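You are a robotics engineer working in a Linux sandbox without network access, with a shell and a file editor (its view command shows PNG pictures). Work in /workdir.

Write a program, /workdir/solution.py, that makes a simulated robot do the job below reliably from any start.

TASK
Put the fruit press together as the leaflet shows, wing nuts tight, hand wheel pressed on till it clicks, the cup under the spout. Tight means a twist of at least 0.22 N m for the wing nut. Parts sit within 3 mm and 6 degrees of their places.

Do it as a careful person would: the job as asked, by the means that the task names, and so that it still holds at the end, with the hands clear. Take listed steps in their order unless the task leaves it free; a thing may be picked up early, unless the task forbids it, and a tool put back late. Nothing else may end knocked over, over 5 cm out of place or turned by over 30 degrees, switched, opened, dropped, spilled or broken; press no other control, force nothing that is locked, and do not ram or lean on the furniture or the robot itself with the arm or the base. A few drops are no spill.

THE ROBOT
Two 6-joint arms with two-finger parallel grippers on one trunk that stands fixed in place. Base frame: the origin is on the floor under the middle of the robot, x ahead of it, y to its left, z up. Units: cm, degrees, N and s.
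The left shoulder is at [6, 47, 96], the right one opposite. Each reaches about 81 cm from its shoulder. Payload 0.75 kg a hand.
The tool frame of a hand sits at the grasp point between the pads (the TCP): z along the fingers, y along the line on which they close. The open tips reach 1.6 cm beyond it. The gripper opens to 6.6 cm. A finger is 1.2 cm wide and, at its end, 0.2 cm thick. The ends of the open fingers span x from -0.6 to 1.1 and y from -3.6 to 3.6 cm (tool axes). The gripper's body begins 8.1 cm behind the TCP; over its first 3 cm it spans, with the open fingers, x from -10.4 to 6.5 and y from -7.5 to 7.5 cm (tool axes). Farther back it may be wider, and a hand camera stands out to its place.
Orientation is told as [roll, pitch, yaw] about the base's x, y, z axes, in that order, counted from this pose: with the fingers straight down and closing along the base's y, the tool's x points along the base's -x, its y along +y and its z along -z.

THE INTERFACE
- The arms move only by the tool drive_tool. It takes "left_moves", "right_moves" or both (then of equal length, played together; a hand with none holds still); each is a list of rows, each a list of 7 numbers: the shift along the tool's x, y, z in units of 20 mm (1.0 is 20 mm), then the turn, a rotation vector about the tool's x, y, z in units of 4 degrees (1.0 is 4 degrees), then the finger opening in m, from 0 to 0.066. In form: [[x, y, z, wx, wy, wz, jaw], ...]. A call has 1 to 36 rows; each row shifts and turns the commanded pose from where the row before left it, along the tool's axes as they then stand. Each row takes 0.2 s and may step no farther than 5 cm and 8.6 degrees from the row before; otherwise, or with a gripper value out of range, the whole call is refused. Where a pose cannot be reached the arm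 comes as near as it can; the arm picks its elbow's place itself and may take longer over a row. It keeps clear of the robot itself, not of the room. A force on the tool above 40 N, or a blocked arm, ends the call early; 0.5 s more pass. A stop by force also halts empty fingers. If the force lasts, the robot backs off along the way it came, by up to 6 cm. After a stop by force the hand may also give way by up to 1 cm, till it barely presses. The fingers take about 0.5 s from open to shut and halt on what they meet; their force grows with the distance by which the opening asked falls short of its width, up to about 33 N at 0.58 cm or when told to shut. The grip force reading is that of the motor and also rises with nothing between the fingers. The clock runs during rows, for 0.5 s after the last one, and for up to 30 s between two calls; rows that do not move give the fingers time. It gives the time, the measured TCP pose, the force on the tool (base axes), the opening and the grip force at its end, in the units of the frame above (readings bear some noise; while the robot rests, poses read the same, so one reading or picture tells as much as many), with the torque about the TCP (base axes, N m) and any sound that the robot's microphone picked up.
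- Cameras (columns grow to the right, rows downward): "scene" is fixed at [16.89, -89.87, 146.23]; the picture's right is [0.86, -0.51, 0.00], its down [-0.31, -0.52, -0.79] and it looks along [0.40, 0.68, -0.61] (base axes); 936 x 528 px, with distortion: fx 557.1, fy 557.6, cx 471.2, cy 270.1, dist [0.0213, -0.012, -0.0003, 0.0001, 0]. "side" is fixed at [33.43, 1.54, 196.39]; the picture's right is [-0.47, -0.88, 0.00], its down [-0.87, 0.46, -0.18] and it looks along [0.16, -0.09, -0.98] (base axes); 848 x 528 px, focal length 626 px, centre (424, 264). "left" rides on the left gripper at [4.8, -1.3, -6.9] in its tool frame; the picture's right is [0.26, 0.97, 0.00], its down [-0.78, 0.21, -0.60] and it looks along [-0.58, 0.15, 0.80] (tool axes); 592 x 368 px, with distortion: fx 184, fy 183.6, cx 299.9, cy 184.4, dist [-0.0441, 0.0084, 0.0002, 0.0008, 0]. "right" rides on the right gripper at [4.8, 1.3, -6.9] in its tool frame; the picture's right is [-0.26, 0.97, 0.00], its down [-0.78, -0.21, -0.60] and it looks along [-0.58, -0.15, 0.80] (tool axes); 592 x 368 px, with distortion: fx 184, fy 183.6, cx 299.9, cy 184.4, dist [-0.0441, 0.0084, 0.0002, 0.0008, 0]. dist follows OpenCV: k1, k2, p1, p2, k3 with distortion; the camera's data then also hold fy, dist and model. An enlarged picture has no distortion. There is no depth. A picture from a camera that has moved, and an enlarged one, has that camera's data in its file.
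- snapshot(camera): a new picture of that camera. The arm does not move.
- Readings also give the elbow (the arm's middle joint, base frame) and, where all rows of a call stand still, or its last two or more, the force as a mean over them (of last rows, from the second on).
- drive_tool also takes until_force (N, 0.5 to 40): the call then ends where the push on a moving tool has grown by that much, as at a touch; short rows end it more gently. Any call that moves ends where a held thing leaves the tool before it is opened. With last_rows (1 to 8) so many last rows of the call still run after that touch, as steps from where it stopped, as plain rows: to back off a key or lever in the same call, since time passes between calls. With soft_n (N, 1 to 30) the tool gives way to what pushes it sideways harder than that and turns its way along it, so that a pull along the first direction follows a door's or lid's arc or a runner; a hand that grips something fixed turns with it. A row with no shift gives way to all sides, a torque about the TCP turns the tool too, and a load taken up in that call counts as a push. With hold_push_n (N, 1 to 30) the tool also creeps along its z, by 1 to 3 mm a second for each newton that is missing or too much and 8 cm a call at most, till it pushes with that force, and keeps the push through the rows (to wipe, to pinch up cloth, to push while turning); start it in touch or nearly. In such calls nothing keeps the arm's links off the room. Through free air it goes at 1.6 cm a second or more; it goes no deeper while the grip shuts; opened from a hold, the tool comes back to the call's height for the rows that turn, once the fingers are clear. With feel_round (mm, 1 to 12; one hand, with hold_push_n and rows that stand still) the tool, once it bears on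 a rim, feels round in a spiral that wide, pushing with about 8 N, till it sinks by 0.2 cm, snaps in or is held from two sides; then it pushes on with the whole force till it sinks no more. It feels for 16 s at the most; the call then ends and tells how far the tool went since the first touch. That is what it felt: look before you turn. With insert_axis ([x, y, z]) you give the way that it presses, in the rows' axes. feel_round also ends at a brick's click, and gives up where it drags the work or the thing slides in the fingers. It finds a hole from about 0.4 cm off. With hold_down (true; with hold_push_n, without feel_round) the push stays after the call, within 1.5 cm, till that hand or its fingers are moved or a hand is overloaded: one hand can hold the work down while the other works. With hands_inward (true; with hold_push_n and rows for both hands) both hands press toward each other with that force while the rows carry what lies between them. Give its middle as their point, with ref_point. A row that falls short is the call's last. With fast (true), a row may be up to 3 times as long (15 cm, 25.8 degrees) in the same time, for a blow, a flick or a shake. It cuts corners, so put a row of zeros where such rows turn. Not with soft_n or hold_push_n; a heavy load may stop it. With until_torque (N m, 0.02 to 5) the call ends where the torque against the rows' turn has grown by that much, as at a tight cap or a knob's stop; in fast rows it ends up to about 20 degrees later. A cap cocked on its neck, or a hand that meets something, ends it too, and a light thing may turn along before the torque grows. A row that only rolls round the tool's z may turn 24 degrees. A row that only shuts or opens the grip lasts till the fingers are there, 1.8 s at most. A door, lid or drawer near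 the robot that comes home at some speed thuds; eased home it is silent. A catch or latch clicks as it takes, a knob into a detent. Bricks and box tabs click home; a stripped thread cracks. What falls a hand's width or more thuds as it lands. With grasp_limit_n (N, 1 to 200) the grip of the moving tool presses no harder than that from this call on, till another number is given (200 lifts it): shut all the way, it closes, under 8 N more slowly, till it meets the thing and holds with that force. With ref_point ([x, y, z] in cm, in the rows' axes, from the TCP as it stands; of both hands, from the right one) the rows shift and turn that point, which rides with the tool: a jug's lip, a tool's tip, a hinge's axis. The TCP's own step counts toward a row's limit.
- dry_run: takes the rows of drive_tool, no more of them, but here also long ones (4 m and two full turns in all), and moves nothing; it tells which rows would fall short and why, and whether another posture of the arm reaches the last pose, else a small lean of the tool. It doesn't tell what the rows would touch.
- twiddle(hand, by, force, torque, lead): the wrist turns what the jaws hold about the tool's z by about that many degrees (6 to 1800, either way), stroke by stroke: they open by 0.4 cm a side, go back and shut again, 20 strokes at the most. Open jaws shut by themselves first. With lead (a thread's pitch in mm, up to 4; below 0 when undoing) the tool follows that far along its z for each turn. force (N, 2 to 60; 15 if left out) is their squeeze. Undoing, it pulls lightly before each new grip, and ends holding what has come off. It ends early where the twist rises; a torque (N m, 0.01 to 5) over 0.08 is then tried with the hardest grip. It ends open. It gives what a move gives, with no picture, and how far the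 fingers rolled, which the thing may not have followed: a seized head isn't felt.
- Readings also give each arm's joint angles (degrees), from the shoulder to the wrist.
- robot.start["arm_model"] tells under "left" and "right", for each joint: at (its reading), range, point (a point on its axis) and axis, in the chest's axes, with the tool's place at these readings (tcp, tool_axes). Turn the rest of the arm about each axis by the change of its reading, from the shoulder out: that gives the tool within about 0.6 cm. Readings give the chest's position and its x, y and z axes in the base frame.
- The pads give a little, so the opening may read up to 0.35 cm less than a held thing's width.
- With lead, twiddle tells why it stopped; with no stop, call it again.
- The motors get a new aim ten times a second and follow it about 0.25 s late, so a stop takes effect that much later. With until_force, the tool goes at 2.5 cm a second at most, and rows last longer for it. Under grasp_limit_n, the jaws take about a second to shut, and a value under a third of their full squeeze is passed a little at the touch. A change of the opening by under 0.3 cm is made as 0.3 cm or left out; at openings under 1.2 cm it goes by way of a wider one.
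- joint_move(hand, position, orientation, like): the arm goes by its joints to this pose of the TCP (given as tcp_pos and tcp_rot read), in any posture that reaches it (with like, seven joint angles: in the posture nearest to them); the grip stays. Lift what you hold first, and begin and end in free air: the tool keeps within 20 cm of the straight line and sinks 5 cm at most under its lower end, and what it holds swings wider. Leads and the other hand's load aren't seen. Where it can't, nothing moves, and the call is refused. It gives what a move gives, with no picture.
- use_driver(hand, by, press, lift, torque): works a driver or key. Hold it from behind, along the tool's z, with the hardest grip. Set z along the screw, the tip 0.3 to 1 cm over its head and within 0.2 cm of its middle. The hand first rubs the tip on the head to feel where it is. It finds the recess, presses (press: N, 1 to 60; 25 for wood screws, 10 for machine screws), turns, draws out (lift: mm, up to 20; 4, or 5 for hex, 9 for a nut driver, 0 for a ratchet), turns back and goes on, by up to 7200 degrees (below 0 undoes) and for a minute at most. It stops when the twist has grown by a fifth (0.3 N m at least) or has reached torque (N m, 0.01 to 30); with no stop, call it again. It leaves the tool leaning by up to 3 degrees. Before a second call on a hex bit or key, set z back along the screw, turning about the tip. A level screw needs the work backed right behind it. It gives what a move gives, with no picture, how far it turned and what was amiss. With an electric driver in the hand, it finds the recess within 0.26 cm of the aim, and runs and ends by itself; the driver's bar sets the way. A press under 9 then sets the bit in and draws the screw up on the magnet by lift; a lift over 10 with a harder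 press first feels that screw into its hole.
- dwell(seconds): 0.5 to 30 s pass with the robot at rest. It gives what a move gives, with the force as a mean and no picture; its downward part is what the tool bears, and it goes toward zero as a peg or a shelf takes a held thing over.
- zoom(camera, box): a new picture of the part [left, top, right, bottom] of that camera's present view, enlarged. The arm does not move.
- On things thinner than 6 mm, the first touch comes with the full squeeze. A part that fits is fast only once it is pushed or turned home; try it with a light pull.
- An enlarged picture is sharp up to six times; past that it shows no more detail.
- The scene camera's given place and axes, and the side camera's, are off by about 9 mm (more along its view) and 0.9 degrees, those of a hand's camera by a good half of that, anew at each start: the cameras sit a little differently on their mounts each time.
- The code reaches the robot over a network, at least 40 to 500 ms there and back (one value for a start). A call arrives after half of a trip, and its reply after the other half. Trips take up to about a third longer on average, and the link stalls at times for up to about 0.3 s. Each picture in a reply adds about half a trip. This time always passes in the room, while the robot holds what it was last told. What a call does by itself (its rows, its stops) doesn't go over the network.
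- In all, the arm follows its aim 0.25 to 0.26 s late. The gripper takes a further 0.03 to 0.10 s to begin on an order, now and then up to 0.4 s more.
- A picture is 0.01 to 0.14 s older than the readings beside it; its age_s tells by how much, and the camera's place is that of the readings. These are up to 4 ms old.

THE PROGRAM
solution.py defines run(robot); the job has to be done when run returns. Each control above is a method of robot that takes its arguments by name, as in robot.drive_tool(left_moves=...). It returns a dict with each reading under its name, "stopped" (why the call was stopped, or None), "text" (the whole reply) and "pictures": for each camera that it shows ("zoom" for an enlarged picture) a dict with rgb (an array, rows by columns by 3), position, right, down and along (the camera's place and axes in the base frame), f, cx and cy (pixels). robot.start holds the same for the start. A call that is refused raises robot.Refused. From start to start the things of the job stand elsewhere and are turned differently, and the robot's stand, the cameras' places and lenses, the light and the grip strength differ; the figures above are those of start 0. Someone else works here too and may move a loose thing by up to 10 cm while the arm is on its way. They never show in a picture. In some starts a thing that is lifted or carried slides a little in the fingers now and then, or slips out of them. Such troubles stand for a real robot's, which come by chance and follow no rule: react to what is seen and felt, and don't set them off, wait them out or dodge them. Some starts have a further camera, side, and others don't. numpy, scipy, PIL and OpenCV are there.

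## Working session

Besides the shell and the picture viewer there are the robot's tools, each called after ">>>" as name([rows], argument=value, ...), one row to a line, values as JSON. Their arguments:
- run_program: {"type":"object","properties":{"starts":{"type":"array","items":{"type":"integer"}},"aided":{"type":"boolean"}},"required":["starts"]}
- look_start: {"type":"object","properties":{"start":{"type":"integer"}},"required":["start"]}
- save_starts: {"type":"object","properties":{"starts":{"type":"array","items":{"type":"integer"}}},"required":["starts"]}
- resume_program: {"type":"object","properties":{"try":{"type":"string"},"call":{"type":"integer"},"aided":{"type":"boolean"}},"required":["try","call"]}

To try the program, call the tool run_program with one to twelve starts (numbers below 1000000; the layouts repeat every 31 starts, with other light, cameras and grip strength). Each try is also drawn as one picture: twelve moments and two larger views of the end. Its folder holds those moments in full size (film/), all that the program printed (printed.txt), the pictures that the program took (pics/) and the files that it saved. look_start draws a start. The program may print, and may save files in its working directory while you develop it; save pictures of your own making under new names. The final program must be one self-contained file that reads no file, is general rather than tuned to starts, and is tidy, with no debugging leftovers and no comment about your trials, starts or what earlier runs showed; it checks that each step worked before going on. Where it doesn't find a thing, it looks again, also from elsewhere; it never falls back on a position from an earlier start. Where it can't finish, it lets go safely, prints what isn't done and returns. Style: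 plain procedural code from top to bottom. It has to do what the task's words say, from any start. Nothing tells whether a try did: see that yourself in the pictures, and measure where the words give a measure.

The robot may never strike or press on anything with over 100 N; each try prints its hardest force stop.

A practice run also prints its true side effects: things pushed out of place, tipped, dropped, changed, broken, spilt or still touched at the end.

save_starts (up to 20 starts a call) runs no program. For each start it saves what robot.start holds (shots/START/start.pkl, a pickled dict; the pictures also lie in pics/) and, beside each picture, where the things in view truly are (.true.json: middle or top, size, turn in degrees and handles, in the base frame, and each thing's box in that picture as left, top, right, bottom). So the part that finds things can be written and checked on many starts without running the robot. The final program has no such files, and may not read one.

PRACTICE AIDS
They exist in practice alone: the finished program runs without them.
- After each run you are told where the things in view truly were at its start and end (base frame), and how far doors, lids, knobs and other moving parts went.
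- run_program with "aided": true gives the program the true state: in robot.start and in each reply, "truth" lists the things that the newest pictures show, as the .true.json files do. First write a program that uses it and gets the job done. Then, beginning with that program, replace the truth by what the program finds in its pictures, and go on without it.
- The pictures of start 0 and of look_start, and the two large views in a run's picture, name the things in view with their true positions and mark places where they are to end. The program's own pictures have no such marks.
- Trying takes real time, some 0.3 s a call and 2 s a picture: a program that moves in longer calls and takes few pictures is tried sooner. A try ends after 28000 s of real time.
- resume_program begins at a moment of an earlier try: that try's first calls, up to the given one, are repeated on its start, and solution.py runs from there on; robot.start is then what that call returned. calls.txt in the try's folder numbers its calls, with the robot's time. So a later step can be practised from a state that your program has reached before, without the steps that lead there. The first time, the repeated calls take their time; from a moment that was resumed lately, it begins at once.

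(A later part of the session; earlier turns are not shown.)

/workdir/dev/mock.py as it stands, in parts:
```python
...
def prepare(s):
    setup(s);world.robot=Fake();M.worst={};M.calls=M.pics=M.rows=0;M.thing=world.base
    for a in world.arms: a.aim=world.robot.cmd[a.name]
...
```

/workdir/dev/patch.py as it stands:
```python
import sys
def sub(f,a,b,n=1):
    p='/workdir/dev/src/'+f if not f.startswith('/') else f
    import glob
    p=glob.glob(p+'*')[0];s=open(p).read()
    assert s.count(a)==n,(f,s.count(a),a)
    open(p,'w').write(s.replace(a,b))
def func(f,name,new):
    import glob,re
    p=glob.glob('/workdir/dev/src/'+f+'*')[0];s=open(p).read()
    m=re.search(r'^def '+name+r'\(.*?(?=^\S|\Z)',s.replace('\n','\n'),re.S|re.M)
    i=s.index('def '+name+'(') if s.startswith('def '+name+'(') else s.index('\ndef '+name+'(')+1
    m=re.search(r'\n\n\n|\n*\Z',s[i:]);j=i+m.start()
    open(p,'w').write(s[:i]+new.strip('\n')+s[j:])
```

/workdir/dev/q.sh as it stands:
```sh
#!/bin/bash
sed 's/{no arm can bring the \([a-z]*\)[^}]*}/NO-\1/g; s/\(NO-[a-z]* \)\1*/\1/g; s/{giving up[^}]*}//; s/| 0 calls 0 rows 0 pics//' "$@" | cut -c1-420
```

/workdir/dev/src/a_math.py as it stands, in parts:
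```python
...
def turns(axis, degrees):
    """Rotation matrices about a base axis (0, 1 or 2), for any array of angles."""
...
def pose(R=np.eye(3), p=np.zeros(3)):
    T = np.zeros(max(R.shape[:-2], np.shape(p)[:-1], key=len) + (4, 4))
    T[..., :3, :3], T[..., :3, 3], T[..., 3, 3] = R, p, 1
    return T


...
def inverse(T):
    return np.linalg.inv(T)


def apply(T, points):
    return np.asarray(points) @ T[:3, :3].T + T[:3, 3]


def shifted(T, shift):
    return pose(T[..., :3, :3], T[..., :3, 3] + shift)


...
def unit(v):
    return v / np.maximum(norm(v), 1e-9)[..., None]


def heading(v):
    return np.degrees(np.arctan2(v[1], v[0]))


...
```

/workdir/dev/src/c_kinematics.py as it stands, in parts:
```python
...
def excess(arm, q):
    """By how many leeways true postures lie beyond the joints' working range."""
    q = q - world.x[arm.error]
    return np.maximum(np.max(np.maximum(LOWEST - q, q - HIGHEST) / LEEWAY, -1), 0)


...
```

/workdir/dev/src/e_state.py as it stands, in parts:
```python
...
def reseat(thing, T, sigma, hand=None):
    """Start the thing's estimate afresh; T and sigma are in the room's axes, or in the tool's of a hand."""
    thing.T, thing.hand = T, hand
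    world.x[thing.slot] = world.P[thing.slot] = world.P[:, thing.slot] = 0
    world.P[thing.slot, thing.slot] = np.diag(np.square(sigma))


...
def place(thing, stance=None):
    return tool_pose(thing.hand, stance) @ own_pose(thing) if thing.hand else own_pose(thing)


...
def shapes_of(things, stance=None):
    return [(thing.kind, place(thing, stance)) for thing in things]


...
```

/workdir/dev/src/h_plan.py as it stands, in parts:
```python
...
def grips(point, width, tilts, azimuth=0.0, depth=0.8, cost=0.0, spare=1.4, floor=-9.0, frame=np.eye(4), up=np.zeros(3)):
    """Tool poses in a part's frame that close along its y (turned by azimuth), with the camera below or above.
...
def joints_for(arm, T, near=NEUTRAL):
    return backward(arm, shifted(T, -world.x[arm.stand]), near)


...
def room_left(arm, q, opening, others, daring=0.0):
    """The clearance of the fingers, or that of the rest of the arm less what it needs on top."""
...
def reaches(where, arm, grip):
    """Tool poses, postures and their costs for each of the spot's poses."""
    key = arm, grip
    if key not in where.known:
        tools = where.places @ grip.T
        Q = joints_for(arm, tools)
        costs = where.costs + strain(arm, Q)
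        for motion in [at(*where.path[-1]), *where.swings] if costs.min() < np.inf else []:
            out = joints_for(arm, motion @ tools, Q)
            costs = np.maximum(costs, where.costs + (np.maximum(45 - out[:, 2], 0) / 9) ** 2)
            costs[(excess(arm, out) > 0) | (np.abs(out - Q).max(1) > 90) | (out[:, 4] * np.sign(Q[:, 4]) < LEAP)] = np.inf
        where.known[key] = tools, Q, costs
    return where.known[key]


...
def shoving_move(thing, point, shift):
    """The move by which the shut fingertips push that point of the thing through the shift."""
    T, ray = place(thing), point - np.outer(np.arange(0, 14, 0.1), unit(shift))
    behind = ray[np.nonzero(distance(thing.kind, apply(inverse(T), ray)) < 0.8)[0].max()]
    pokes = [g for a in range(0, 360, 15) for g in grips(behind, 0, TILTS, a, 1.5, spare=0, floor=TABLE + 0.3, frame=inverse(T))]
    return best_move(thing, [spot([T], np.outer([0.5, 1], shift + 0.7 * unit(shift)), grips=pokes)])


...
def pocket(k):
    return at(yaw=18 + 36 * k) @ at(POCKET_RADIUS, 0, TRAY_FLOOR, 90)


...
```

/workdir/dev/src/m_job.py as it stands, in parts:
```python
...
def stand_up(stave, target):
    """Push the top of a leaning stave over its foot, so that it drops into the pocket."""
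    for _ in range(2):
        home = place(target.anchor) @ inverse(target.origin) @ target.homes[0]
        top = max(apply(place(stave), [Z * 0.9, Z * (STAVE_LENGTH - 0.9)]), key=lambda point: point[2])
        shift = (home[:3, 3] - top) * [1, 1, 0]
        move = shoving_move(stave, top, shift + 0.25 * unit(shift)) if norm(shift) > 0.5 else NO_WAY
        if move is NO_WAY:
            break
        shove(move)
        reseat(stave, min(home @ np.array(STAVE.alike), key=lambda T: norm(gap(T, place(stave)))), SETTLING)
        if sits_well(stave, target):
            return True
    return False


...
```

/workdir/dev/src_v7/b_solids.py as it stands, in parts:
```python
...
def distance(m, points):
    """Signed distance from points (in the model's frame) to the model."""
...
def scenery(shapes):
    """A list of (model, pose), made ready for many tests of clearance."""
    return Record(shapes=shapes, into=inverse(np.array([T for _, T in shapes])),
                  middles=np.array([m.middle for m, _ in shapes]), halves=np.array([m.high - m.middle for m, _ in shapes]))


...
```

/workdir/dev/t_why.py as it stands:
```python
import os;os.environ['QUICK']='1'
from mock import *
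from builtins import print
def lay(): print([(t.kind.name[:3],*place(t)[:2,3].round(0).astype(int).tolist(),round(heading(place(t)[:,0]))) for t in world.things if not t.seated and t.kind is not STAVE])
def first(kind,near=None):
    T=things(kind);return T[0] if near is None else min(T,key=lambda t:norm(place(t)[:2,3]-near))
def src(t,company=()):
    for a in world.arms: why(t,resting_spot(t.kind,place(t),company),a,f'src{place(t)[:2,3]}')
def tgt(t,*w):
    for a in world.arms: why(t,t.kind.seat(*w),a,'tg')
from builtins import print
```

```bash
cd /workdir/dev; python - <<'EOF'
from patch import *
sub('h_',"""        for motion in [at(*where.path[-1]), *where.swings] if costs.min() < np.inf else []:
            out = joints_for(arm, motion @ tools, Q)
""","""        out = Q
        for motion in [at(*where.path[-1]), *where.swings] if costs.min() < np.inf else []:
            last, out = out, joints_for(arm, motion @ tools, out)
""")
sub('h_',"(np.abs(out - Q).max(1) > 90)","(np.abs(out - last).max(1) > 80)")
EOF
cat > t_sh3.py <<'EOF'
from t_why import *
prepare(19);st=first(STAVE)
k=0;inward=16
home=place(world.base)@pocket(k);reseat(st,home@pose(turns(0,-inward),Z*1.1),STANDING)
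point = max(apply(place(st), [Z * 0.9, Z * (STAVE_LENGTH - 0.9)]), key=lambda point: point[2])
shift = (home[:3, 3] - point) * [1, 1, 0];shift=shift + 0.25 * unit(shift);thing=st
T, ray = place(thing), point - np.outer(np.arange(0, 14, 0.1), unit(shift))
behind = ray[np.nonzero(distance(thing.kind, apply(inverse(T), ray)) < 0.8)[0].max()];print(behind,behind+shift+0.7*unit(shift))
arm=world.arms[1];others=scenery(shapes_of([t for t in world.things if t is not st]))
for a in range(0,360,5):
  for g,tilt in zip(grips(behind,0,TILTS,a,1.5,spare=0)[::2],TILTS):
    q=joints_for(arm,g.T);q2=joints_for(arm,shifted(g.T,shift+0.7*unit(shift)),q)
    if excess(arm,q2)==0: print(round(heading(g.T[:3,2])),tilt,q.round(0),q2.round(0),round(room_left(arm,q,0,others),1),round(room_left(arm,q2,0,others),1))
EOF
python t_sh3.py
```

```text
[66.89  0.62 88.42] [69.92  1.6  88.42]
-50 66 [-33.  60.  46. -61.  18.  67.] [-31.  68.  30. -47.  25.  52.] -1.2 -0.3
-50 74 [-33.  60.  52.  73. -17. -67.] [-30.  66.  39.  95. -19. -89.] -0.8 -0.4
-50 82 [-33.  61.  55.  45. -25. -40.] [-30.  67.  43.  61. -23. -56.] -0.3 -0.4
-45 66 [-35.  59.  49. -54.  12.  58.] [-32.  66.  34. -40.  18.  44.] -1.0 -0.3
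-45 74 [-35.  59.  55.  56. -12. -52.] [-32.  64.  43.  86. -12. -82.] -0.4 -0.5
-45 82 [-34.  60.  57.  29. -22. -26.] [-32.  66.  46.  44. -19. -41.] 0.1 -0.5
-45 90 [-34.  64.  57.  20. -32. -17.] [-32.  69.  46.  29. -28. -26.] 0.5 -0.4
-40 66 [-36.  58.  50. -29.   7.  30.] [-34.  65.  37. -24.  14.  26.] -0.6 -0.3
-40 74 [-36.  58.  56.  25.  -9. -23.] [-34.  63.  45.  70.  -6. -68.] -0.0 -0.3
-40 82 [-36.  60.  58.  11. -20.  -9.] [-34.  65.  48.  23. -16. -22.] 0.5 -0.3
-40 90 [-36.  63.  58.   7. -31.  -6.] [-34.  68.  48.  14. -26. -13.] 0.5 -0.3
-35 66 [-38.  58.  50.  25.   7. -27.] [-36.  64.  38.   2.  12.  -2.] -0.1 -1.5
-35 74 [-38.  58.  56. -21.  -8.  20.] [-36.  63.  45. -11.  -3.  11.] 0.5 -1.1
-35 82 [-38.  60.  58.  -9. -20.   8.] [-36.  64.  49.  -2. -15.   2.] 1.0 -0.8
-35 90 [-38.  63.  58.  -6. -31.   5.] [-36.  68.  49.  -1. -26.   1.] 0.4 -0.5
-30 66 [-40.  59.  49.  53.  11. -57.] [-37.  65.  37.  27.  14. -30.] 0.5 -1.2
-30 74 [-40.  59.  55. -54. -12.  51.] [-37.  63.  45. -74.  -7.  72.] 0.9 -0.8
-30 82 [-40.  60.  57. -28. -22.  25.] [-37.  65.  48. -27. -16.  25.] 1.0 -0.4
-30 90 [-40.  63.  57. -19. -32.  17.] [-37.  68.  48. -17. -27.  15.] 0.3 0.0
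-25 66 [-41.  60.  47.  61.  17. -67.] [-39.  66.  34.  41.  19. -45.] 1.0 -1.0
-25 74 [-42.  60.  53. -72. -17.  66.] [-39.  65.  42. -88. -13.  84.] 1.0 -0.5
-25 82 [-42.  61.  55. -44. -25.  39.] [-39.  66.  46. -47. -19.  44.] 1.0 0.1
-20 74 [-43.  61.  49. -83. -23.  75.] [-41.  67.  38. -96. -20.  90.] 1.0 -0.1
-20 82 [-44.  63.  52. -58. -28.  51.] [-41.  68.  42. -63. -23.  58.] 1.0 0.5
```

```bash
cd /workdir/dev; python - <<'EOF'
from patch import *
sub('h_',"for a in range(0, 360, 15) for g in grips(behind","for a in range(0, 360, 6) for g in grips(behind")
sub('h_',"shift + 0.7 * unit(shift)), grips=pokes)","shift + 0.7 * unit(shift)), grips=pokes, daring=0.2)")
sub('m_',"shoving_move(stave, top, shift + 0.25 * unit(shift))","shoving_move(stave, top, shift)")
EOF
(python mock.py 0 13 > /tmp/f1.txt 2>&1 & python mock.py 19 7 > /tmp/f2.txt 2>&1; wait; cat /tmp/f1.txt /tmp/f2.txt | ./q.sh | cut -c1-900)
```

```text
0 [ 60. -10.] sta:r33:3>! str:l12:5> sta:r66w:11 sta:l0:7> sta:l24w:7> sta:l12w:9> sw88 nut:r136w:16> sw114 | 621 calls 4380 rows 306 pics 145 s {'sta:held/nut@glide<rake': -0.5, 'sta:fing/stave@run_up<settle': -0.2, 'sta:fing/stave@glide<shove': -0.5, 'nut:fing/table@grasp<carry': -0.4, 'nut:fing/table@shut<grasp': -0.4, 'nut:fing/table@glide<lower': -0.5, 'nut:fing/table@rest<let_go': -0.5, 'nut:fing/table@let_go<d
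13 [55.  0.] sle:r45:13>! cup:l42:18>! nut:r110w^:13>! nut:l100w:9>! sta:l33:11 sta:l58w:12 nut:r62w^:11> sw124 nut:l100w:10> sw124 | 622 calls 4480 rows 282 pics 239 s {'nut:fing/table@grasp<carry': -0.5, 'nut:fing/table@shut<grasp': -0.5, 'nut:fing/table@glide<lower': -0.5, 'nut:fing/table@rest<let_go': -0.5, 'nut:fing/table@let_go<deliver': -0.5, 'nut:fing/table@glide<grasp': -0.3, 'sta:fing/stave@run_up<settle': 
19 [65.  0.] str:l0:14> str:r58^:10 sta:r58w:23 sta:l58w:23 sta:l50:14 sta:r50:14 sta:l12:12> hoo:r48:11 sw100 sw100 | 560 calls 4141 rows 300 pics 96 s {'sta:fing/stave@glide<shove': -0.5, 'sta:fing/stave@run_up<settle': -0.4, 'nut:fing/table@grasp<carry': -0.3, 'nut:fing/table@shut<grasp': -0.3}
7 [65.  5.] sta:l82w:16 sta:l42:13 sta:l66w:10 sta:l74w:11 sta:r66^:11 sta:r58:10 cup:l33w:6>! hoo:r32:18> sw108 sw84 whe:r0:7> | 544 calls 4020 rows 288 pics 92 s {'sta:fing/stave@run_up<settle': -0.2, 'sta:fing/stave@glide<shove': -0.5, 'nut:fing/table@grasp<carry': -0.3, 'nut:fing/table@shut<grasp': -0.3}
```

>>> run_program(starts=[124,131,162,143,174,137,141,136,150,138,140], aided=true)

```text
start 124: the program ran to its end; ended at 2573 s after 1217 calls; force stops 12, the hardest at 58 N; side effects: none; picture: runs/052_start124/film.png
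truly, at the start (base frame, cm): oak stave middle [60.4, 29.7, 79.3], turned -106.0 degrees; oak stave middle [58.9, 24.7, 79.3], turned -106.0 degrees; oak stave middle [57.5, 19.8, 79.3], turned -106.0 degrees; oak stave middle [56.0, 14.8, 79.3], turned -106.0 degrees; oak stave middle [54.5, 9.8, 79.3], turned -106.0 degrees; oak stave middle [56.0, -29.6, 79.3], turned -90.0 degrees; oak stave middle [56.0, -34.8, 79.3], turned -90.0 degrees; oak stave middle [56.0, -40.0, 79.3], turned -90.0 degrees; oak stave middle [56.0, -45.2, 79.3], turned -90.0 degrees; oak stave middle [56.0, -50.4, 79.3], turned -90.0 degrees; post sleeve middle [46.7, 27.0, 77.0], turned 155.0 degrees; post sleeve middle [39.0, -11.0, 77.0], turned 52.0 degrees; strainer disc middle [41.0, 35.9, 75.5], turned 28.0 degrees; basket hoop middle [77.0, -40.5, 74.7], turned 85.0 degrees; press yoke middle [72.1, 25.0, 79.3], turned 94.0 degrees; enamel juice cup middle [41.2, 4.8, 75.9], turned -101.0 degrees
truly, at the end (base frame, cm): oak stave middle [60.0, -15.6, 84.1], turned 180.0 degrees; oak stave middle [56.7, -14.5, 84.1], turned 144.0 degrees; oak stave middle [54.7, -11.7, 84.1], turned -72.0 degrees; oak stave middle [54.7, -8.3, 84.1], turned -108.0 degrees; oak stave middle [56.7, -5.5, 84.1], turned -145.0 degrees; oak stave middle [60.0, -4.4, 84.1], turned 179.0 degrees; oak stave middle [63.3, -14.5, 84.1], turned -144.0 degrees; oak stave middle [65.3, -8.2, 84.1], turned -72.0 degrees; oak stave middle [63.3, -5.4, 84.1], turned -36.0 degrees; oak stave middle [65.4, -11.7, 84.1], turned -108.0 degrees; post sleeve middle [60.0, -19.7, 88.8], turned 107.0 degrees; post sleeve middle [60.0, -0.1, 88.8], turned 64.0 degrees; strainer disc middle [60.2, -10.0, 81.1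], turned -9.0 degrees; basket hoop middle [60.0, -10.1, 88.2], turned 103.0 degrees; press yoke middle [60.0, -9.9, 94.9], turned 90.0 degrees; enamel juice cup middle [41.2, 4.8, 75.9], turned -101.0 degrees
trying again: the arm met something on its way
trying again: no nut was found
trying again: no arm can bring the nut to its place
trying again: no arm can bring the nut to its place
trying again: no arm can bring the nut to its place
trying again: no arm can bring the nut to its place
trying again: no arm can bring the nut to its place
trying again: no arm can bring the nut to its place
giving up: the nut could not be put in its place; not done: the right wing nut, the hand wheel, the cup

start 131: the program ran to its end; ended at 236 s after 108 calls; force stops 0; side effects: fp stave0 is still touched; picture: runs/052_start131/film.png
truly, at the start (base frame, cm): oak stave middle [59.5, 48.8, 79.3], turned -88.0 degrees; oak stave middle [59.7, 43.6, 79.3], turned -88.0 degrees; oak stave middle [59.9, 38.4, 79.3], turned -88.0 degrees; oak stave middle [60.1, 33.2, 79.3], turned -88.0 degrees; oak stave middle [60.3, 28.0, 79.3], turned -88.0 degrees; oak stave middle [59.2, -15.3, 79.3], turned -87.0 degrees; oak stave middle [59.5, -20.5, 79.3], turned -87.0 degrees; oak stave middle [59.8, -25.7, 79.3], turned -87.0 degrees; oak stave middle [60.2, -30.9, 79.3], turned -87.0 degrees; oak stave middle [60.5, -36.0, 79.3], turned -87.0 degrees; post sleeve middle [44.7, 16.5, 77.0], turned -101.0 degrees; post sleeve middle [62.2, -41.5, 77.0], turned -171.0 degrees; strainer disc middle [49.1, 54.4, 75.5], turned 4.0 degrees; basket hoop middle [74.1, -28.8, 74.7], turned -2.0 degrees; press yoke middle [74.6, 27.0, 79.3], turned -113.0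 degrees; enamel juice cup middle [50.5, -5.1, 75.9], turned -40.0 degrees
truly, at the end (base frame, cm): oak stave middle [28.9, 47.2, 113.9], turned 0.0 degrees; oak stave middle [59.7, 43.6, 79.3], turned -88.0 degrees; oak stave middle [59.9, 38.4, 79.3], turned -88.0 degrees; oak stave middle [60.1, 33.2, 79.3], turned -88.0 degrees; oak stave middle [60.3, 28.0, 79.3], turned -88.0 degrees; oak stave middle [59.2, -15.3, 79.3], turned -87.0 degrees; oak stave middle [59.5, -20.5, 79.3], turned -87.0 degrees; oak stave middle [59.8, -25.7, 79.3], turned -87.0 degrees; oak stave middle [60.2, -30.9, 79.3], turned -87.0 degrees; oak stave middle [60.5, -36.0, 79.3], turned -87.0 degrees; post sleeve middle [44.7, 16.5, 77.0], turned -101.0 degrees; post sleeve middle [62.2, -41.5, 77.0], turned -171.0 degrees; strainer disc middle [65.2, 4.9, 81.1], turned -11.0 degrees; basket hoop middle [74.1, -28.8, 74.7], turned -2.0 degrees; press yoke middle [74.6, 27.0, 79.3], turned -113.0 degrees; enamel juice cup middle [50.5, -5.1, 75.9], turned -40.0 degrees
trying again: the stave has turned in the fingers
trying again: there is no place to put down the stave
trying again: there is no place to put down the stave
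trying again: there is no place to put down the stave
trying again: there is no place to put down the stave
trying again: there is no place to put down the stave
trying again: there is no place to put down the stave
giving up: the stave could not be put in its place; not done: the staves, the hoop, the left sleeve, the right sleeve, the yoke, the left wing nut, the right wing nut, the hand wheel, the cup

start 162: the program ran to its end; ended at 230 s after 109 calls; force stops 0; side effects: fp stave0 is still touched; picture: runs/052_start162/film.png
truly, at the start (base frame, cm): oak stave middle [59.5, 48.8, 79.3], turned -88.0 degrees; oak stave middle [59.7, 43.6, 79.3], turned -88.0 degrees; oak stave middle [59.9, 38.4, 79.3], turned -88.0 degrees; oak stave middle [60.1, 33.2, 79.3], turned -88.0 degrees; oak stave middle [60.3, 28.0, 79.3], turned -88.0 degrees; oak stave middle [59.2, -15.3, 79.3], turned -87.0 degrees; oak stave middle [59.5, -20.5, 79.3], turned -87.0 degrees; oak stave middle [59.8, -25.7, 79.3], turned -87.0 degrees; oak stave middle [60.2, -30.9, 79.3], turned -87.0 degrees; oak stave middle [60.5, -36.0, 79.3], turned -87.0 degrees; post sleeve middle [44.7, 16.5, 77.0], turned -101.0 degrees; post sleeve middle [62.2, -41.5, 77.0], turned -171.0 degrees; strainer disc middle [49.1, 54.4, 75.5], turned 4.0 degrees; basket hoop middle [74.1, -28.8, 74.7], turned -2.0 degrees; press yoke middle [74.6, 27.0, 79.3], turned -113.0 degrees; enamel juice cup middle [50.5, -5.1, 75.9], turned -40.0 degrees
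truly, at the end (base frame, cm): oak stave middle [30.6, 47.4, 113.1], turned -1.0 degrees; oak stave middle [59.7, 43.6, 79.3], turned -88.0 degrees; oak stave middle [59.9, 38.4, 79.3], turned -88.0 degrees; oak stave middle [60.1, 33.2, 79.3], turned -88.0 degrees; oak stave middle [60.3, 28.0, 79.3], turned -88.0 degrees; oak stave middle [59.2, -15.3, 79.3], turned -87.0 degrees; oak stave middle [59.5, -20.5, 79.3], turned -87.0 degrees; oak stave middle [59.8, -25.7, 79.3], turned -87.0 degrees; oak stave middle [60.2, -30.9, 79.3], turned -87.0 degrees; oak stave middle [60.5, -36.0, 79.3], turned -87.0 degrees; post sleeve middle [44.7, 16.5, 77.0], turned -101.0 degrees; post sleeve middle [62.2, -41.5, 77.0], turned -171.0 degrees; strainer disc middle [65.2, 4.9, 81.1], turned -21.0 degrees; basket hoop middle [74.1, -28.8, 74.7], turned -2.0 degrees; press yoke middle [74.6, 27.0, 79.3], turned -113.0 degrees; enamel juice cup middle [50.5, -5.1, 75.9], turned -40.0 degrees
trying again: the stave has turned in the fingers
trying again: there is no place to put down the stave
trying again: there is no place to put down the stave
trying again: there is no place to put down the stave
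trying again: there is no place to put down the stave
trying again: there is no place to put down the stave
trying again: there is no place to put down the stave
giving up: the stave could not be put in its place; not done: the staves, the hoop, the left sleeve, the right sleeve, the yoke, the left wing nut, the right wing nut, the hand wheel, the cup

start 143: the program ran to its end; ended at 445 s after 235 calls; force stops 0; side effects: none; picture: runs/052_start143/film.png
truly, at the start (base frame, cm): oak stave middle [56.8, 38.5, 79.3], turned -90.0 degrees; oak stave middle [56.8, 33.3, 79.3], turned -90.0 degrees; oak stave middle [56.7, 28.1, 79.3], turned -90.0 degrees; oak stave middle [56.7, 22.9, 79.3], turned -90.0 degrees; oak stave middle [56.7, 17.7, 79.3], turned -90.0 degrees; oak stave middle [59.7, -24.2, 79.3], turned -93.0 degrees; oak stave middle [59.4, -29.4, 79.3], turned -93.0 degrees; oak stave middle [59.1, -34.5, 79.3], turned -93.0 degrees; oak stave middle [58.9, -39.7, 79.3], turned -93.0 degrees; oak stave middle [58.6, -44.9, 79.3], turned -93.0 degrees; post sleeve middle [59.6, 8.2, 77.0], turned 91.0 degrees; post sleeve middle [60.6, -12.8, 77.0], turned -161.0 degrees; strainer disc middle [44.2, 35.2, 75.5], turned -57.0 degrees; basket hoop middle [75.8, -27.0, 74.7], turned -153.0 degrees; press yoke middle [74.1, 12.7, 79.3], turned 71.0 degrees; enamel juice cup middle [49.5, 5.0, 75.9], turned 110.0 degrees
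truly, at the end (base frame, cm): oak stave middle [57.3, 38.4, 79.3], turned -90.0 degrees; oak stave middle [56.8, 33.3, 79.3], turned -90.0 degrees; oak stave middle [56.7, 28.1, 79.3], turned -90.0 degrees; oak stave middle [56.7, 22.9, 79.3], turned -90.0 degrees; oak stave middle [56.7, 17.7, 79.3], turned -90.0 degrees; oak stave middle [59.7, -24.2, 79.3], turned -93.0 degrees; oak stave middle [59.4, -29.4, 79.3], turned -93.0 degrees; oak stave middle [59.1, -34.5, 79.3], turned -93.0 degrees; oak stave middle [58.9, -39.7, 79.3], turned -93.0 degrees; oak stave middle [58.6, -44.9, 79.3], turned -93.0 degrees; post sleeve middle [59.6, 8.2, 77.0], turned 91.0 degrees; post sleeve middle [60.6, -12.8, 77.0], turned -161.0 degrees; strainer disc middle [65.2, -0.1, 81.1], turned -138.0 degrees; basket hoop middle [75.8, -27.0, 74.7], turned -153.0 degrees; press yoke middle [74.1, 12.7, 79.3], turned 71.0 degrees; enamel juice cup middle [49.5, 5.0, 75.9], turned 110.0 degrees
trying again: the fingers missed the stave
trying again: the fingers missed the stave
trying again: the fingers missed the stave
trying again: the fingers missed the stave
trying again: the fingers missed the stave
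trying again: the fingers missed the stave
trying again: the fingers missed the stave
giving up: the stave could not be put in its place; not done: the staves, the hoop, the left sleeve, the right sleeve, the yoke, the left wing nut, the right wing nut, the hand wheel, the cup

start 174: the program ran to its end; ended at 340 s after 136 calls; force stops 0; side effects: none; picture: runs/052_start174/film.png
truly, at the start (base frame, cm): oak stave middle [56.8, 38.5, 79.3], turned -90.0 degrees; oak stave middle [56.8, 33.3, 79.3], turned -90.0 degrees; oak stave middle [56.7, 28.1, 79.3], turned -90.0 degrees; oak stave middle [56.7, 22.9, 79.3], turned -90.0 degrees; oak stave middle [56.7, 17.7, 79.3], turned -90.0 degrees; oak stave middle [59.7, -24.2, 79.3], turned -93.0 degrees; oak stave middle [59.4, -29.4, 79.3], turned -93.0 degrees; oak stave middle [59.1, -34.5, 79.3], turned -93.0 degrees; oak stave middle [58.9, -39.7, 79.3], turned -93.0 degrees; oak stave middle [58.6, -44.9, 79.3], turned -93.0 degrees; post sleeve middle [59.6, 8.2, 77.0], turned 91.0 degrees; post sleeve middle [60.6, -12.8, 77.0], turned -161.0 degrees; strainer disc middle [44.2, 35.2, 75.5], turned -57.0 degrees; basket hoop middle [75.8, -27.0, 74.7], turned -153.0 degrees; press yoke middle [74.1, 12.7, 79.3], turned 71.0 degrees; enamel juice cup middle [49.5, 5.0, 75.9], turned 110.0 degrees
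truly, at the end (base frame, cm): oak stave middle [56.8, 38.5, 79.3], turned -90.0 degrees; oak stave middle [56.8, 33.3, 79.3], turned -90.0 degrees; oak stave middle [56.7, 28.1, 79.3], turned -90.0 degrees; oak stave middle [56.7, 22.9, 79.3], turned -90.0 degrees; oak stave middle [56.7, 17.7, 79.3], turned -90.0 degrees; oak stave middle [59.7, -24.2, 79.3], turned -93.0 degrees; oak stave middle [59.4, -29.4, 79.3], turned -93.0 degrees; oak stave middle [59.1, -34.5, 79.3], turned -93.0 degrees; oak stave middle [58.9, -39.7, 79.3], turned -93.0 degrees; oak stave middle [58.6, -44.9, 79.3], turned -93.0 degrees; post sleeve middle [59.6, 8.2, 77.0], turned 91.0 degrees; post sleeve middle [60.6, -12.8, 77.0], turned -161.0 degrees; strainer disc middle [65.1, -0.2, 81.1], turned -134.0 degrees; basket hoop middle [75.8, -27.0, 74.7], turned -153.0 degrees; press yoke middle [74.1, 12.7, 79.3], turned 71.0 degrees; enamel juice cup middle [71.9, 43.4, 75.9], turned 156.0 degrees
trying again: no arm can bring the stave to its place
trying again: no arm can bring the stave to its place
trying again: no arm can bring the stave to its place
trying again: no arm can bring the stave to its place
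trying again: no arm can bring the stave to its place
trying again: no arm can bring the stave to its place
trying again: no arm can bring the stave to its place
giving up: the stave could not be put in its place; not done: the staves, the hoop, the left sleeve, the right sleeve, the yoke, the left wing nut, the right wing nut, the hand wheel, the cup

start 137: the program ran to its end; ended at 1832 s after 956 calls; force stops 2, the hardest at 40 N; side effects: none; picture: runs/052_start137/film.png
truly, at the start (base frame, cm): oak stave middle [50.5, 38.6, 79.3], turned -89.0 degrees; oak stave middle [50.6, 33.4, 79.3], turned -89.0 degrees; oak stave middle [50.7, 28.2, 79.3], turned -89.0 degrees; oak stave middle [50.8, 23.0, 79.3], turned -89.0 degrees; oak stave middle [50.9, 17.8, 79.3], turned -89.0 degrees; oak stave middle [50.5, -23.7, 79.3], turned -99.0 degrees; oak stave middle [49.7, -28.9, 79.3], turned -99.0 degrees; oak stave middle [49.0, -34.0, 79.3], turned -99.0 degrees; oak stave middle [48.2, -39.2, 79.3], turned -99.0 degrees; oak stave middle [47.4, -44.3, 79.3], turned -99.0 degrees; post sleeve middle [43.6, 19.7, 77.0], turned 179.0 degrees; post sleeve middle [67.1, -6.5, 77.0], turned -78.0 degrees; strainer disc middle [43.3, 50.2, 75.5], turned -15.0 degrees; basket hoop middle [65.9, -30.0, 74.7], turned 9.0 degrees; press yoke middle [64.6, 30.3, 79.3], turned -99.0 degrees; enamel juice cup middle [65.8, 8.0, 75.9], turned -140.0 degrees
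truly, at the end (base frame, cm): oak stave middle [60.3, -1.7, 84.1], turned -108.0 degrees; oak stave middle [51.1, 5.1, 84.0], turned -144.0 degrees; oak stave middle [51.7, -4.5, 84.1], turned -36.0 degrees; oak stave middle [55.0, 5.6, 84.1], turned 0.0 degrees; oak stave middle [53.0, -0.3, 81.9], turned -170.0 degrees; oak stave middle [57.7, -3.7, 84.5], turned -145.0 degrees; oak stave middle [58.4, -4.7, 84.1], turned -144.0 degrees; oak stave middle [60.3, 1.7, 84.1], turned -72.0 degrees; oak stave middle [55.0, -5.5, 84.1], turned 0.0 degrees; oak stave middle [58.3, 4.5, 84.1], turned -36.0 degrees; post sleeve middle [43.6, 19.7, 77.0], turned 179.0 degrees; post sleeve middle [41.9, 12.0, 77.0], turned -86.0 degrees; strainer disc middle [54.9, 0.1, 81.1], turned -41.0 degrees; basket hoop middle [65.9, -30.0, 74.7], turned 9.0 degrees; press yoke middle [64.6, 30.3, 79.3], turned -99.0 degrees; enamel juice cup middle [39.7, -14.2, 75.9], turned -165.0 degrees
trying again: the stave is not where it was put
trying again: the stave is not where it was put
trying again: the stave has shifted
trying again: the fingers did not get round the stave
trying again: the fingers did not get round the stave
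trying again: the fingers did not get round the stave
trying again: the fingers did not get round the stave
trying again: the arm met something on its way
trying again: the arm met something on its way
giving up: the stave could not be put in its place; not done: the staves, the hoop, the left sleeve, the right sleeve, the yoke, the left wing nut, the right wing nut, the hand wheel, the cup

start 141: the program ran to its end; ended at 1842 s after 810 calls; force stops 0; side effects: none; picture: runs/052_start141/film.png
truly, at the start (base frame, cm): oak stave middle [58.5, 48.7, 79.3], turned -80.0 degrees; oak stave middle [59.3, 43.6, 79.3], turned -80.0 degrees; oak stave middle [60.2, 38.5, 79.3], turned -80.0 degrees; oak stave middle [61.0, 33.3, 79.3], turned -80.0 degrees; oak stave middle [61.9, 28.2, 79.3], turned -80.0 degrees; oak stave middle [55.9, -18.6, 79.3], turned -89.0 degrees; oak stave middle [56.0, -23.8, 79.3], turned -89.0 degrees; oak stave middle [56.1, -29.0, 79.3], turned -89.0 degrees; oak stave middle [56.2, -34.2, 79.3], turned -89.0 degrees; oak stave middle [56.3, -39.4, 79.3], turned -89.0 degrees; post sleeve middle [52.6, 15.1, 77.0], turned -49.0 degrees; post sleeve middle [50.9, -2.2, 77.0], turned -150.0 degrees; strainer disc middle [47.2, 44.5, 75.5], turned 168.0 degrees; basket hoop middle [69.5, -36.8, 74.7], turned 175.0 degrees; press yoke middle [72.8, 30.4, 79.3], turned -92.0 degrees; enamel juice cup middle [43.9, 19.5, 75.9], turned -113.0 degrees
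truly, at the end (base frame, cm): oak stave middle [65.4, 6.7, 84.1], turned -70.0 degrees; oak stave middle [65.4, 3.2, 84.1], turned -108.0 degrees; oak stave middle [63.5, 9.7, 84.1], turned -36.0 degrees; oak stave middle [58.6, 6.4, 81.8], turned -48.0 degrees; oak stave middle [63.3, 0.4, 84.1], turned -143.0 degrees; oak stave middle [56.7, 0.5, 84.1], turned -36.0 degrees; oak stave middle [54.5, 6.8, 84.1], turned 72.0 degrees; oak stave middle [60.0, 10.6, 84.1], turned 0.0 degrees; oak stave middle [56.8, 9.5, 84.1], turned -144.0 degrees; oak stave middle [60.0, -0.6, 84.1], turned -180.0 degrees; post sleeve middle [52.6, 15.1, 77.0], turned -49.0 degrees; post sleeve middle [50.9, -2.2, 77.0], turned -150.0 degrees; strainer disc middle [60.1, 4.8, 81.1], turned 139.0 degrees; basket hoop middle [69.5, -36.8, 74.7], turned 175.0 degrees; press yoke middle [72.8, 30.4, 79.3], turned -92.0 degrees; enamel juice cup middle [43.9, 19.5, 75.9], turned -113.0 degrees
trying again: the stave sits askew
trying again: the fingers missed the stave
trying again: the arm met something on its way
trying again: the arm met something on its way
trying again: the fingers missed the stave
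trying again: the arm met something on its way
trying again: no arm can bring the stave to its place
trying again: no arm can bring the stave to its place
trying again: no arm can bring the stave to its place
trying again: no arm can bring the stave to its place
trying again: no arm can bring the stave to its place
trying again: no arm can bring the stave to its place
trying again: no arm can bring the stave to its place
giving up: the stave could not be put in its place; not done: the staves, the hoop, the left sleeve, the right sleeve, the yoke, the left wing nut, the right wing nut, the hand wheel, the cup

start 136: the program ran to its end; ended at 414 s after 118 calls; force stops 6, the hardest at 47 N; side effects: none; picture: runs/052_start136/film.png
truly, at the start (base frame, cm): oak stave middle [39.9, 22.2, 79.3], turned -80.0 degrees; oak stave middle [40.8, 17.1, 79.3], turned -80.0 degrees; oak stave middle [41.7, 12.0, 79.3], turned -80.0 degrees; oak stave middle [42.6, 6.8, 79.3], turned -80.0 degrees; oak stave middle [43.5, 1.7, 79.3], turned -80.0 degrees; oak stave middle [55.0, -29.2, 79.3], turned -104.0 degrees; oak stave middle [53.8, -34.2, 79.3], turned -104.0 degrees; oak stave middle [52.5, -39.3, 79.3], turned -104.0 degrees; oak stave middle [51.2, -44.3, 79.3], turned -104.0 degrees; oak stave middle [49.9, -49.3, 79.3], turned -104.0 degrees; post sleeve middle [67.3, -9.7, 77.0], turned 135.0 degrees; post sleeve middle [47.2, -19.0, 77.0], turned 97.0 degrees; strainer disc middle [43.4, 45.6, 75.5], turned 18.0 degrees; basket hoop middle [73.6, -47.1, 74.7], turned -129.0 degrees; press yoke middle [62.9, 16.7, 79.3], turned 81.0 degrees; enamel juice cup middle [39.3, -25.6, 75.9], turned 74.0 degrees
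truly, at the end (base frame, cm): oak stave middle [39.9, 22.2, 79.3], turned -80.0 degrees; oak stave middle [40.8, 17.1, 79.3], turned -80.0 degrees; oak stave middle [41.7, 12.0, 79.3], turned -80.0 degrees; oak stave middle [42.6, 6.8, 79.3], turned -80.0 degrees; oak stave middle [43.5, 1.7, 79.3], turned -80.0 degrees; oak stave middle [55.0, -29.2, 79.3], turned -104.0 degrees; oak stave middle [53.8, -34.2, 79.3], turned -104.0 degrees; oak stave middle [52.5, -39.3, 79.3], turned -104.0 degrees; oak stave middle [51.2, -44.3, 79.3], turned -104.0 degrees; oak stave middle [49.9, -49.3, 79.3], turned -104.0 degrees; post sleeve middle [67.3, -9.7, 77.0], turned 135.0 degrees; post sleeve middle [47.2, -19.0, 77.0], turned 97.0 degrees; strainer disc middle [43.4, 45.6, 75.5], turned 18.0 degrees; basket hoop middle [73.6, -47.1, 74.7], turned -129.0 degrees; press yoke middle [62.9, 16.7, 79.3], turned 81.0 degrees; enamel juice cup middle [39.3, -25.6, 75.9], turned 74.0 degrees
trying again: the arm met something on its way
trying again: the arm met something on its way
trying again: the fingers did not get round the sleeve
trying again: the arm met something on its way
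trying again: the arm met something on its way
trying again: the arm met something on its way
trying again: the arm met something on its way
giving up: the strainer could not be put in its place; not done: the strainer, the staves, the hoop, the left sleeve, the right sleeve, the yoke, the left wing nut, the right wing nut, the hand wheel, the cup

start 150: the program ran to its end; ended at 2342 s after 1166 calls; force stops 0; side effects: none; picture: runs/052_start150/film.png
truly, at the start (base frame, cm): oak stave middle [53.3, 36.8, 79.3], turned -91.0 degrees; oak stave middle [53.2, 31.6, 79.3], turned -91.0 degrees; oak stave middle [53.1, 26.4, 79.3], turned -91.0 degrees; oak stave middle [53.0, 21.2, 79.3], turned -91.0 degrees; oak stave middle [52.8, 16.0, 79.3], turned -91.0 degrees; oak stave middle [55.6, -24.0, 79.3], turned -97.0 degrees; oak stave middle [54.9, -29.2, 79.3], turned -97.0 degrees; oak stave middle [54.3, -34.3, 79.3], turned -97.0 degrees; oak stave middle [53.6, -39.5, 79.3], turned -97.0 degrees; oak stave middle [53.0, -44.6, 79.3], turned -97.0 degrees; post sleeve middle [45.1, 21.9, 77.0], turned -61.0 degrees; post sleeve middle [71.6, -42.9, 77.0], turned -66.0 degrees; strainer disc middle [41.3, 13.6, 75.5], turned 1.0 degrees; basket hoop middle [69.0, -30.4, 74.7], turned -88.0 degrees; press yoke middle [68.5, 12.4, 79.3], turned 74.0 degrees; enamel juice cup middle [38.9, -0.9, 75.9], turned -56.0 degrees
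truly, at the end (base frame, cm): oak stave middle [60.0, 0.6, 84.1], turned 0.0 degrees; oak stave middle [60.0, -10.6, 84.1], turned 180.0 degrees; oak stave middle [56.7, -0.4, 84.1], turned 36.0 degrees; oak stave middle [56.8, -9.5, 84.1], turned 144.0 degrees; oak stave middle [61.0, -3.9, 81.4], turned 14.0 degrees; oak stave middle [63.3, -9.5, 84.1], turned -144.0 degrees; oak stave middle [64.3, -3.5, 84.5], turned -72.0 degrees; oak stave middle [65.5, -3.2, 84.1], turned -72.0 degrees; oak stave middle [63.4, -0.4, 84.1], turned -36.0 degrees; oak stave middle [65.5, -6.8, 84.1], turned -108.0 degrees; post sleeve middle [45.1, 21.9, 77.0], turned -61.0 degrees; post sleeve middle [71.6, -42.9, 77.0], turned -66.0 degrees; strainer disc middle [60.2, -5.0, 81.1], turned -44.0 degrees; basket hoop middle [69.0, -30.4, 74.7], turned -88.0 degrees; press yoke middle [68.5, 12.4, 79.3], turned 74.0 degrees; enamel juice cup middle [38.9, -0.9, 75.9], turned -56.0 degrees
trying again: the stave is not where it was put
trying again: the stave is not where it was put
trying again: the stave is not where it was put
trying again: the stave has shifted
trying again: the stave is not where it was put
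trying again: the arm met something on its way
trying again: the arm met something on its way
trying again: the fingers missed the stave
trying again: the nut has shifted
trying again: no arm can bring the stave to its place
trying again: no arm can bring the stave to its place
trying again: no arm can bring the stave to its place
trying again: no arm can bring the stave to its place
trying again: no arm can bring the stave to its place
trying again: no arm can bring the stave to its place
trying again: no arm can bring the stave to its place
giving up: the stave could not be put in its place; not done: the staves, the hoop, the left sleeve, the right sleeve, the yoke, the left wing nut, the right wing nut, the hand wheel, the cup

start 138: the program ran to its end; ended at 2395 s after 1184 calls; force stops 0; side effects: none; picture: runs/052_start138/film.png
truly, at the start (base frame, cm): oak stave middle [48.4, 32.6, 79.3], turned -105.0 degrees; oak stave middle [47.0, 27.5, 79.3], turned -105.0 degrees; oak stave middle [45.6, 22.5, 79.3], turned -105.0 degrees; oak stave middle [44.3, 17.5, 79.3], turned -105.0 degrees; oak stave middle [42.9, 12.5, 79.3], turned -105.0 degrees; oak stave middle [44.8, -32.5, 79.3], turned -84.0 degrees; oak stave middle [45.3, -37.7, 79.3], turned -84.0 degrees; oak stave middle [45.9, -42.9, 79.3], turned -84.0 degrees; oak stave middle [46.4, -48.1, 79.3], turned -84.0 degrees; oak stave middle [46.9, -53.2, 79.3], turned -84.0 degrees; post sleeve middle [40.2, -25.9, 77.0], turned 157.0 degrees; post sleeve middle [38.6, -18.8, 77.0], turned -41.0 degrees; strainer disc middle [31.2, 30.5, 75.5], turned 130.0 degrees; basket hoop middle [67.1, -38.8, 74.7], turned -21.0 degrees; press yoke middle [61.6, 15.0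, 79.3], turned 82.0 degrees; enamel juice cup middle [37.8, 3.9, 75.9], turned -120.0 degrees
truly, at the end (base frame, cm): oak stave middle [46.7, -14.5, 84.1], turned -36.0 degrees; oak stave middle [44.7, -8.3, 84.1], turned -108.0 degrees; oak stave middle [44.7, -11.7, 84.1], turned -72.0 degrees; oak stave middle [46.8, -5.5, 84.1], turned -144.0 degrees; oak stave middle [50.0, -4.4, 84.1], turned 179.0 degrees; oak stave middle [50.0, -15.6, 84.1], turned -180.0 degrees; oak stave middle [53.3, -14.6, 84.1], turned -145.0 degrees; oak stave middle [55.3, -8.2, 84.1], turned -72.0 degrees; oak stave middle [53.3, -5.5, 84.1], turned -36.0 degrees; post sleeve middle [50.1, -0.2, 88.8], turned 143.0 degrees; post sleeve middle [50.0, -19.8, 88.8], turned -47.0 degrees; strainer disc middle [50.1, -10.2, 81.1], turned 173.0 degrees; basket hoop middle [50.1, -10.0, 88.2], turned 73.0 degrees; press yoke middle [50.0, -10.0, 94.9], turned 90.0 degrees; enamel juice cup middle [37.8, -10.0, 76.2], turned -176.0 degrees; wing nut middle [50.0, -0.2, 94.3], turned 37.0 degrees
trying again: the arm met something on its way
trying again: the hoop is not where it was
trying again: the nut has shifted
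trying again: the nut has shifted

start 140: the program ran to its end; ended at 1448 s after 750 calls; force stops 1, the hardest at 40 N; side effects: none; picture: runs/052_start140/film.png
truly, at the start (base frame, cm): oak stave middle [47.6, 34.3, 79.3], turned -93.0 degrees; oak stave middle [47.3, 29.1, 79.3], turned -93.0 degrees; oak stave middle [47.0, 23.9, 79.3], turned -93.0 degrees; oak stave middle [46.7, 18.7, 79.3], turned -93.0 degrees; oak stave middle [46.4, 13.5, 79.3], turned -93.0 degrees; oak stave middle [38.5, -13.8, 79.3], turned -75.0 degrees; oak stave middle [39.9, -18.8, 79.3], turned -75.0 degrees; oak stave middle [41.3, -23.8, 79.3], turned -75.0 degrees; oak stave middle [42.7, -28.8, 79.3], turned -75.0 degrees; oak stave middle [44.0, -33.8, 79.3], turned -75.0 degrees; post sleeve middle [30.5, 14.0, 77.0], turned 2.0 degrees; post sleeve middle [37.7, 4.9, 77.0], turned -51.0 degrees; strainer disc middle [39.0, 48.3, 75.5], turned 95.0 degrees; basket hoop middle [71.1, -33.1, 74.7], turned 135.0 degrees; press yoke middle [58.1, 21.0, 79.3], turned -89.0 degrees; enamel juice cup middle [37.6, 22.9, 75.9], turned -4.0 degrees
truly, at the end (base frame, cm): oak stave middle [47.6, 34.3, 79.3], turned -93.0 degrees; oak stave middle [47.3, 29.1, 79.3], turned -93.0 degrees; oak stave middle [47.0, 23.9, 79.3], turned -93.0 degrees; oak stave middle [46.7, 18.7, 79.3], turned -93.0 degrees; oak stave middle [46.4, 13.5, 79.3], turned -93.0 degrees; oak stave middle [53.3, -0.5, 84.1], turned -36.0 degrees; oak stave middle [55.5, -3.2, 84.1], turned 108.0 degrees; oak stave middle [58.9, -26.5, 74.5], turned 43.0 degrees; oak stave middle [44.2, 6.9, 75.3], turned 103.0 degrees; oak stave middle [53.6, -4.2, 84.5],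 turned 98.0 degrees; post sleeve middle [30.5, 14.0, 77.0], turned 2.0 degrees; post sleeve middle [37.7, 4.9, 77.0], turned -51.0 degrees; strainer disc middle [50.1, -5.2, 81.1], turned 78.0 degrees; basket hoop middle [71.1, -33.1, 74.7], turned 135.0 degrees; press yoke middle [58.1, 21.0, 79.3], turned -89.0 degrees; enamel juice cup middle [37.6, 22.9, 75.9], turned -4.0 degrees
trying again: the stave is not where it was put
trying again: the stave is not where it was put
trying again: the stave did not go in
trying again: the arm met something on its way
trying again: the stave is not where it was put
trying again: the arm met something on its way
trying again: the stave is not where it was put
giving up: the stave could not be put in its place; not done: the staves, the hoop, the left sleeve, the right sleeve, the yoke, the left wing nut, the right wing nut, the hand wheel, the cup
```

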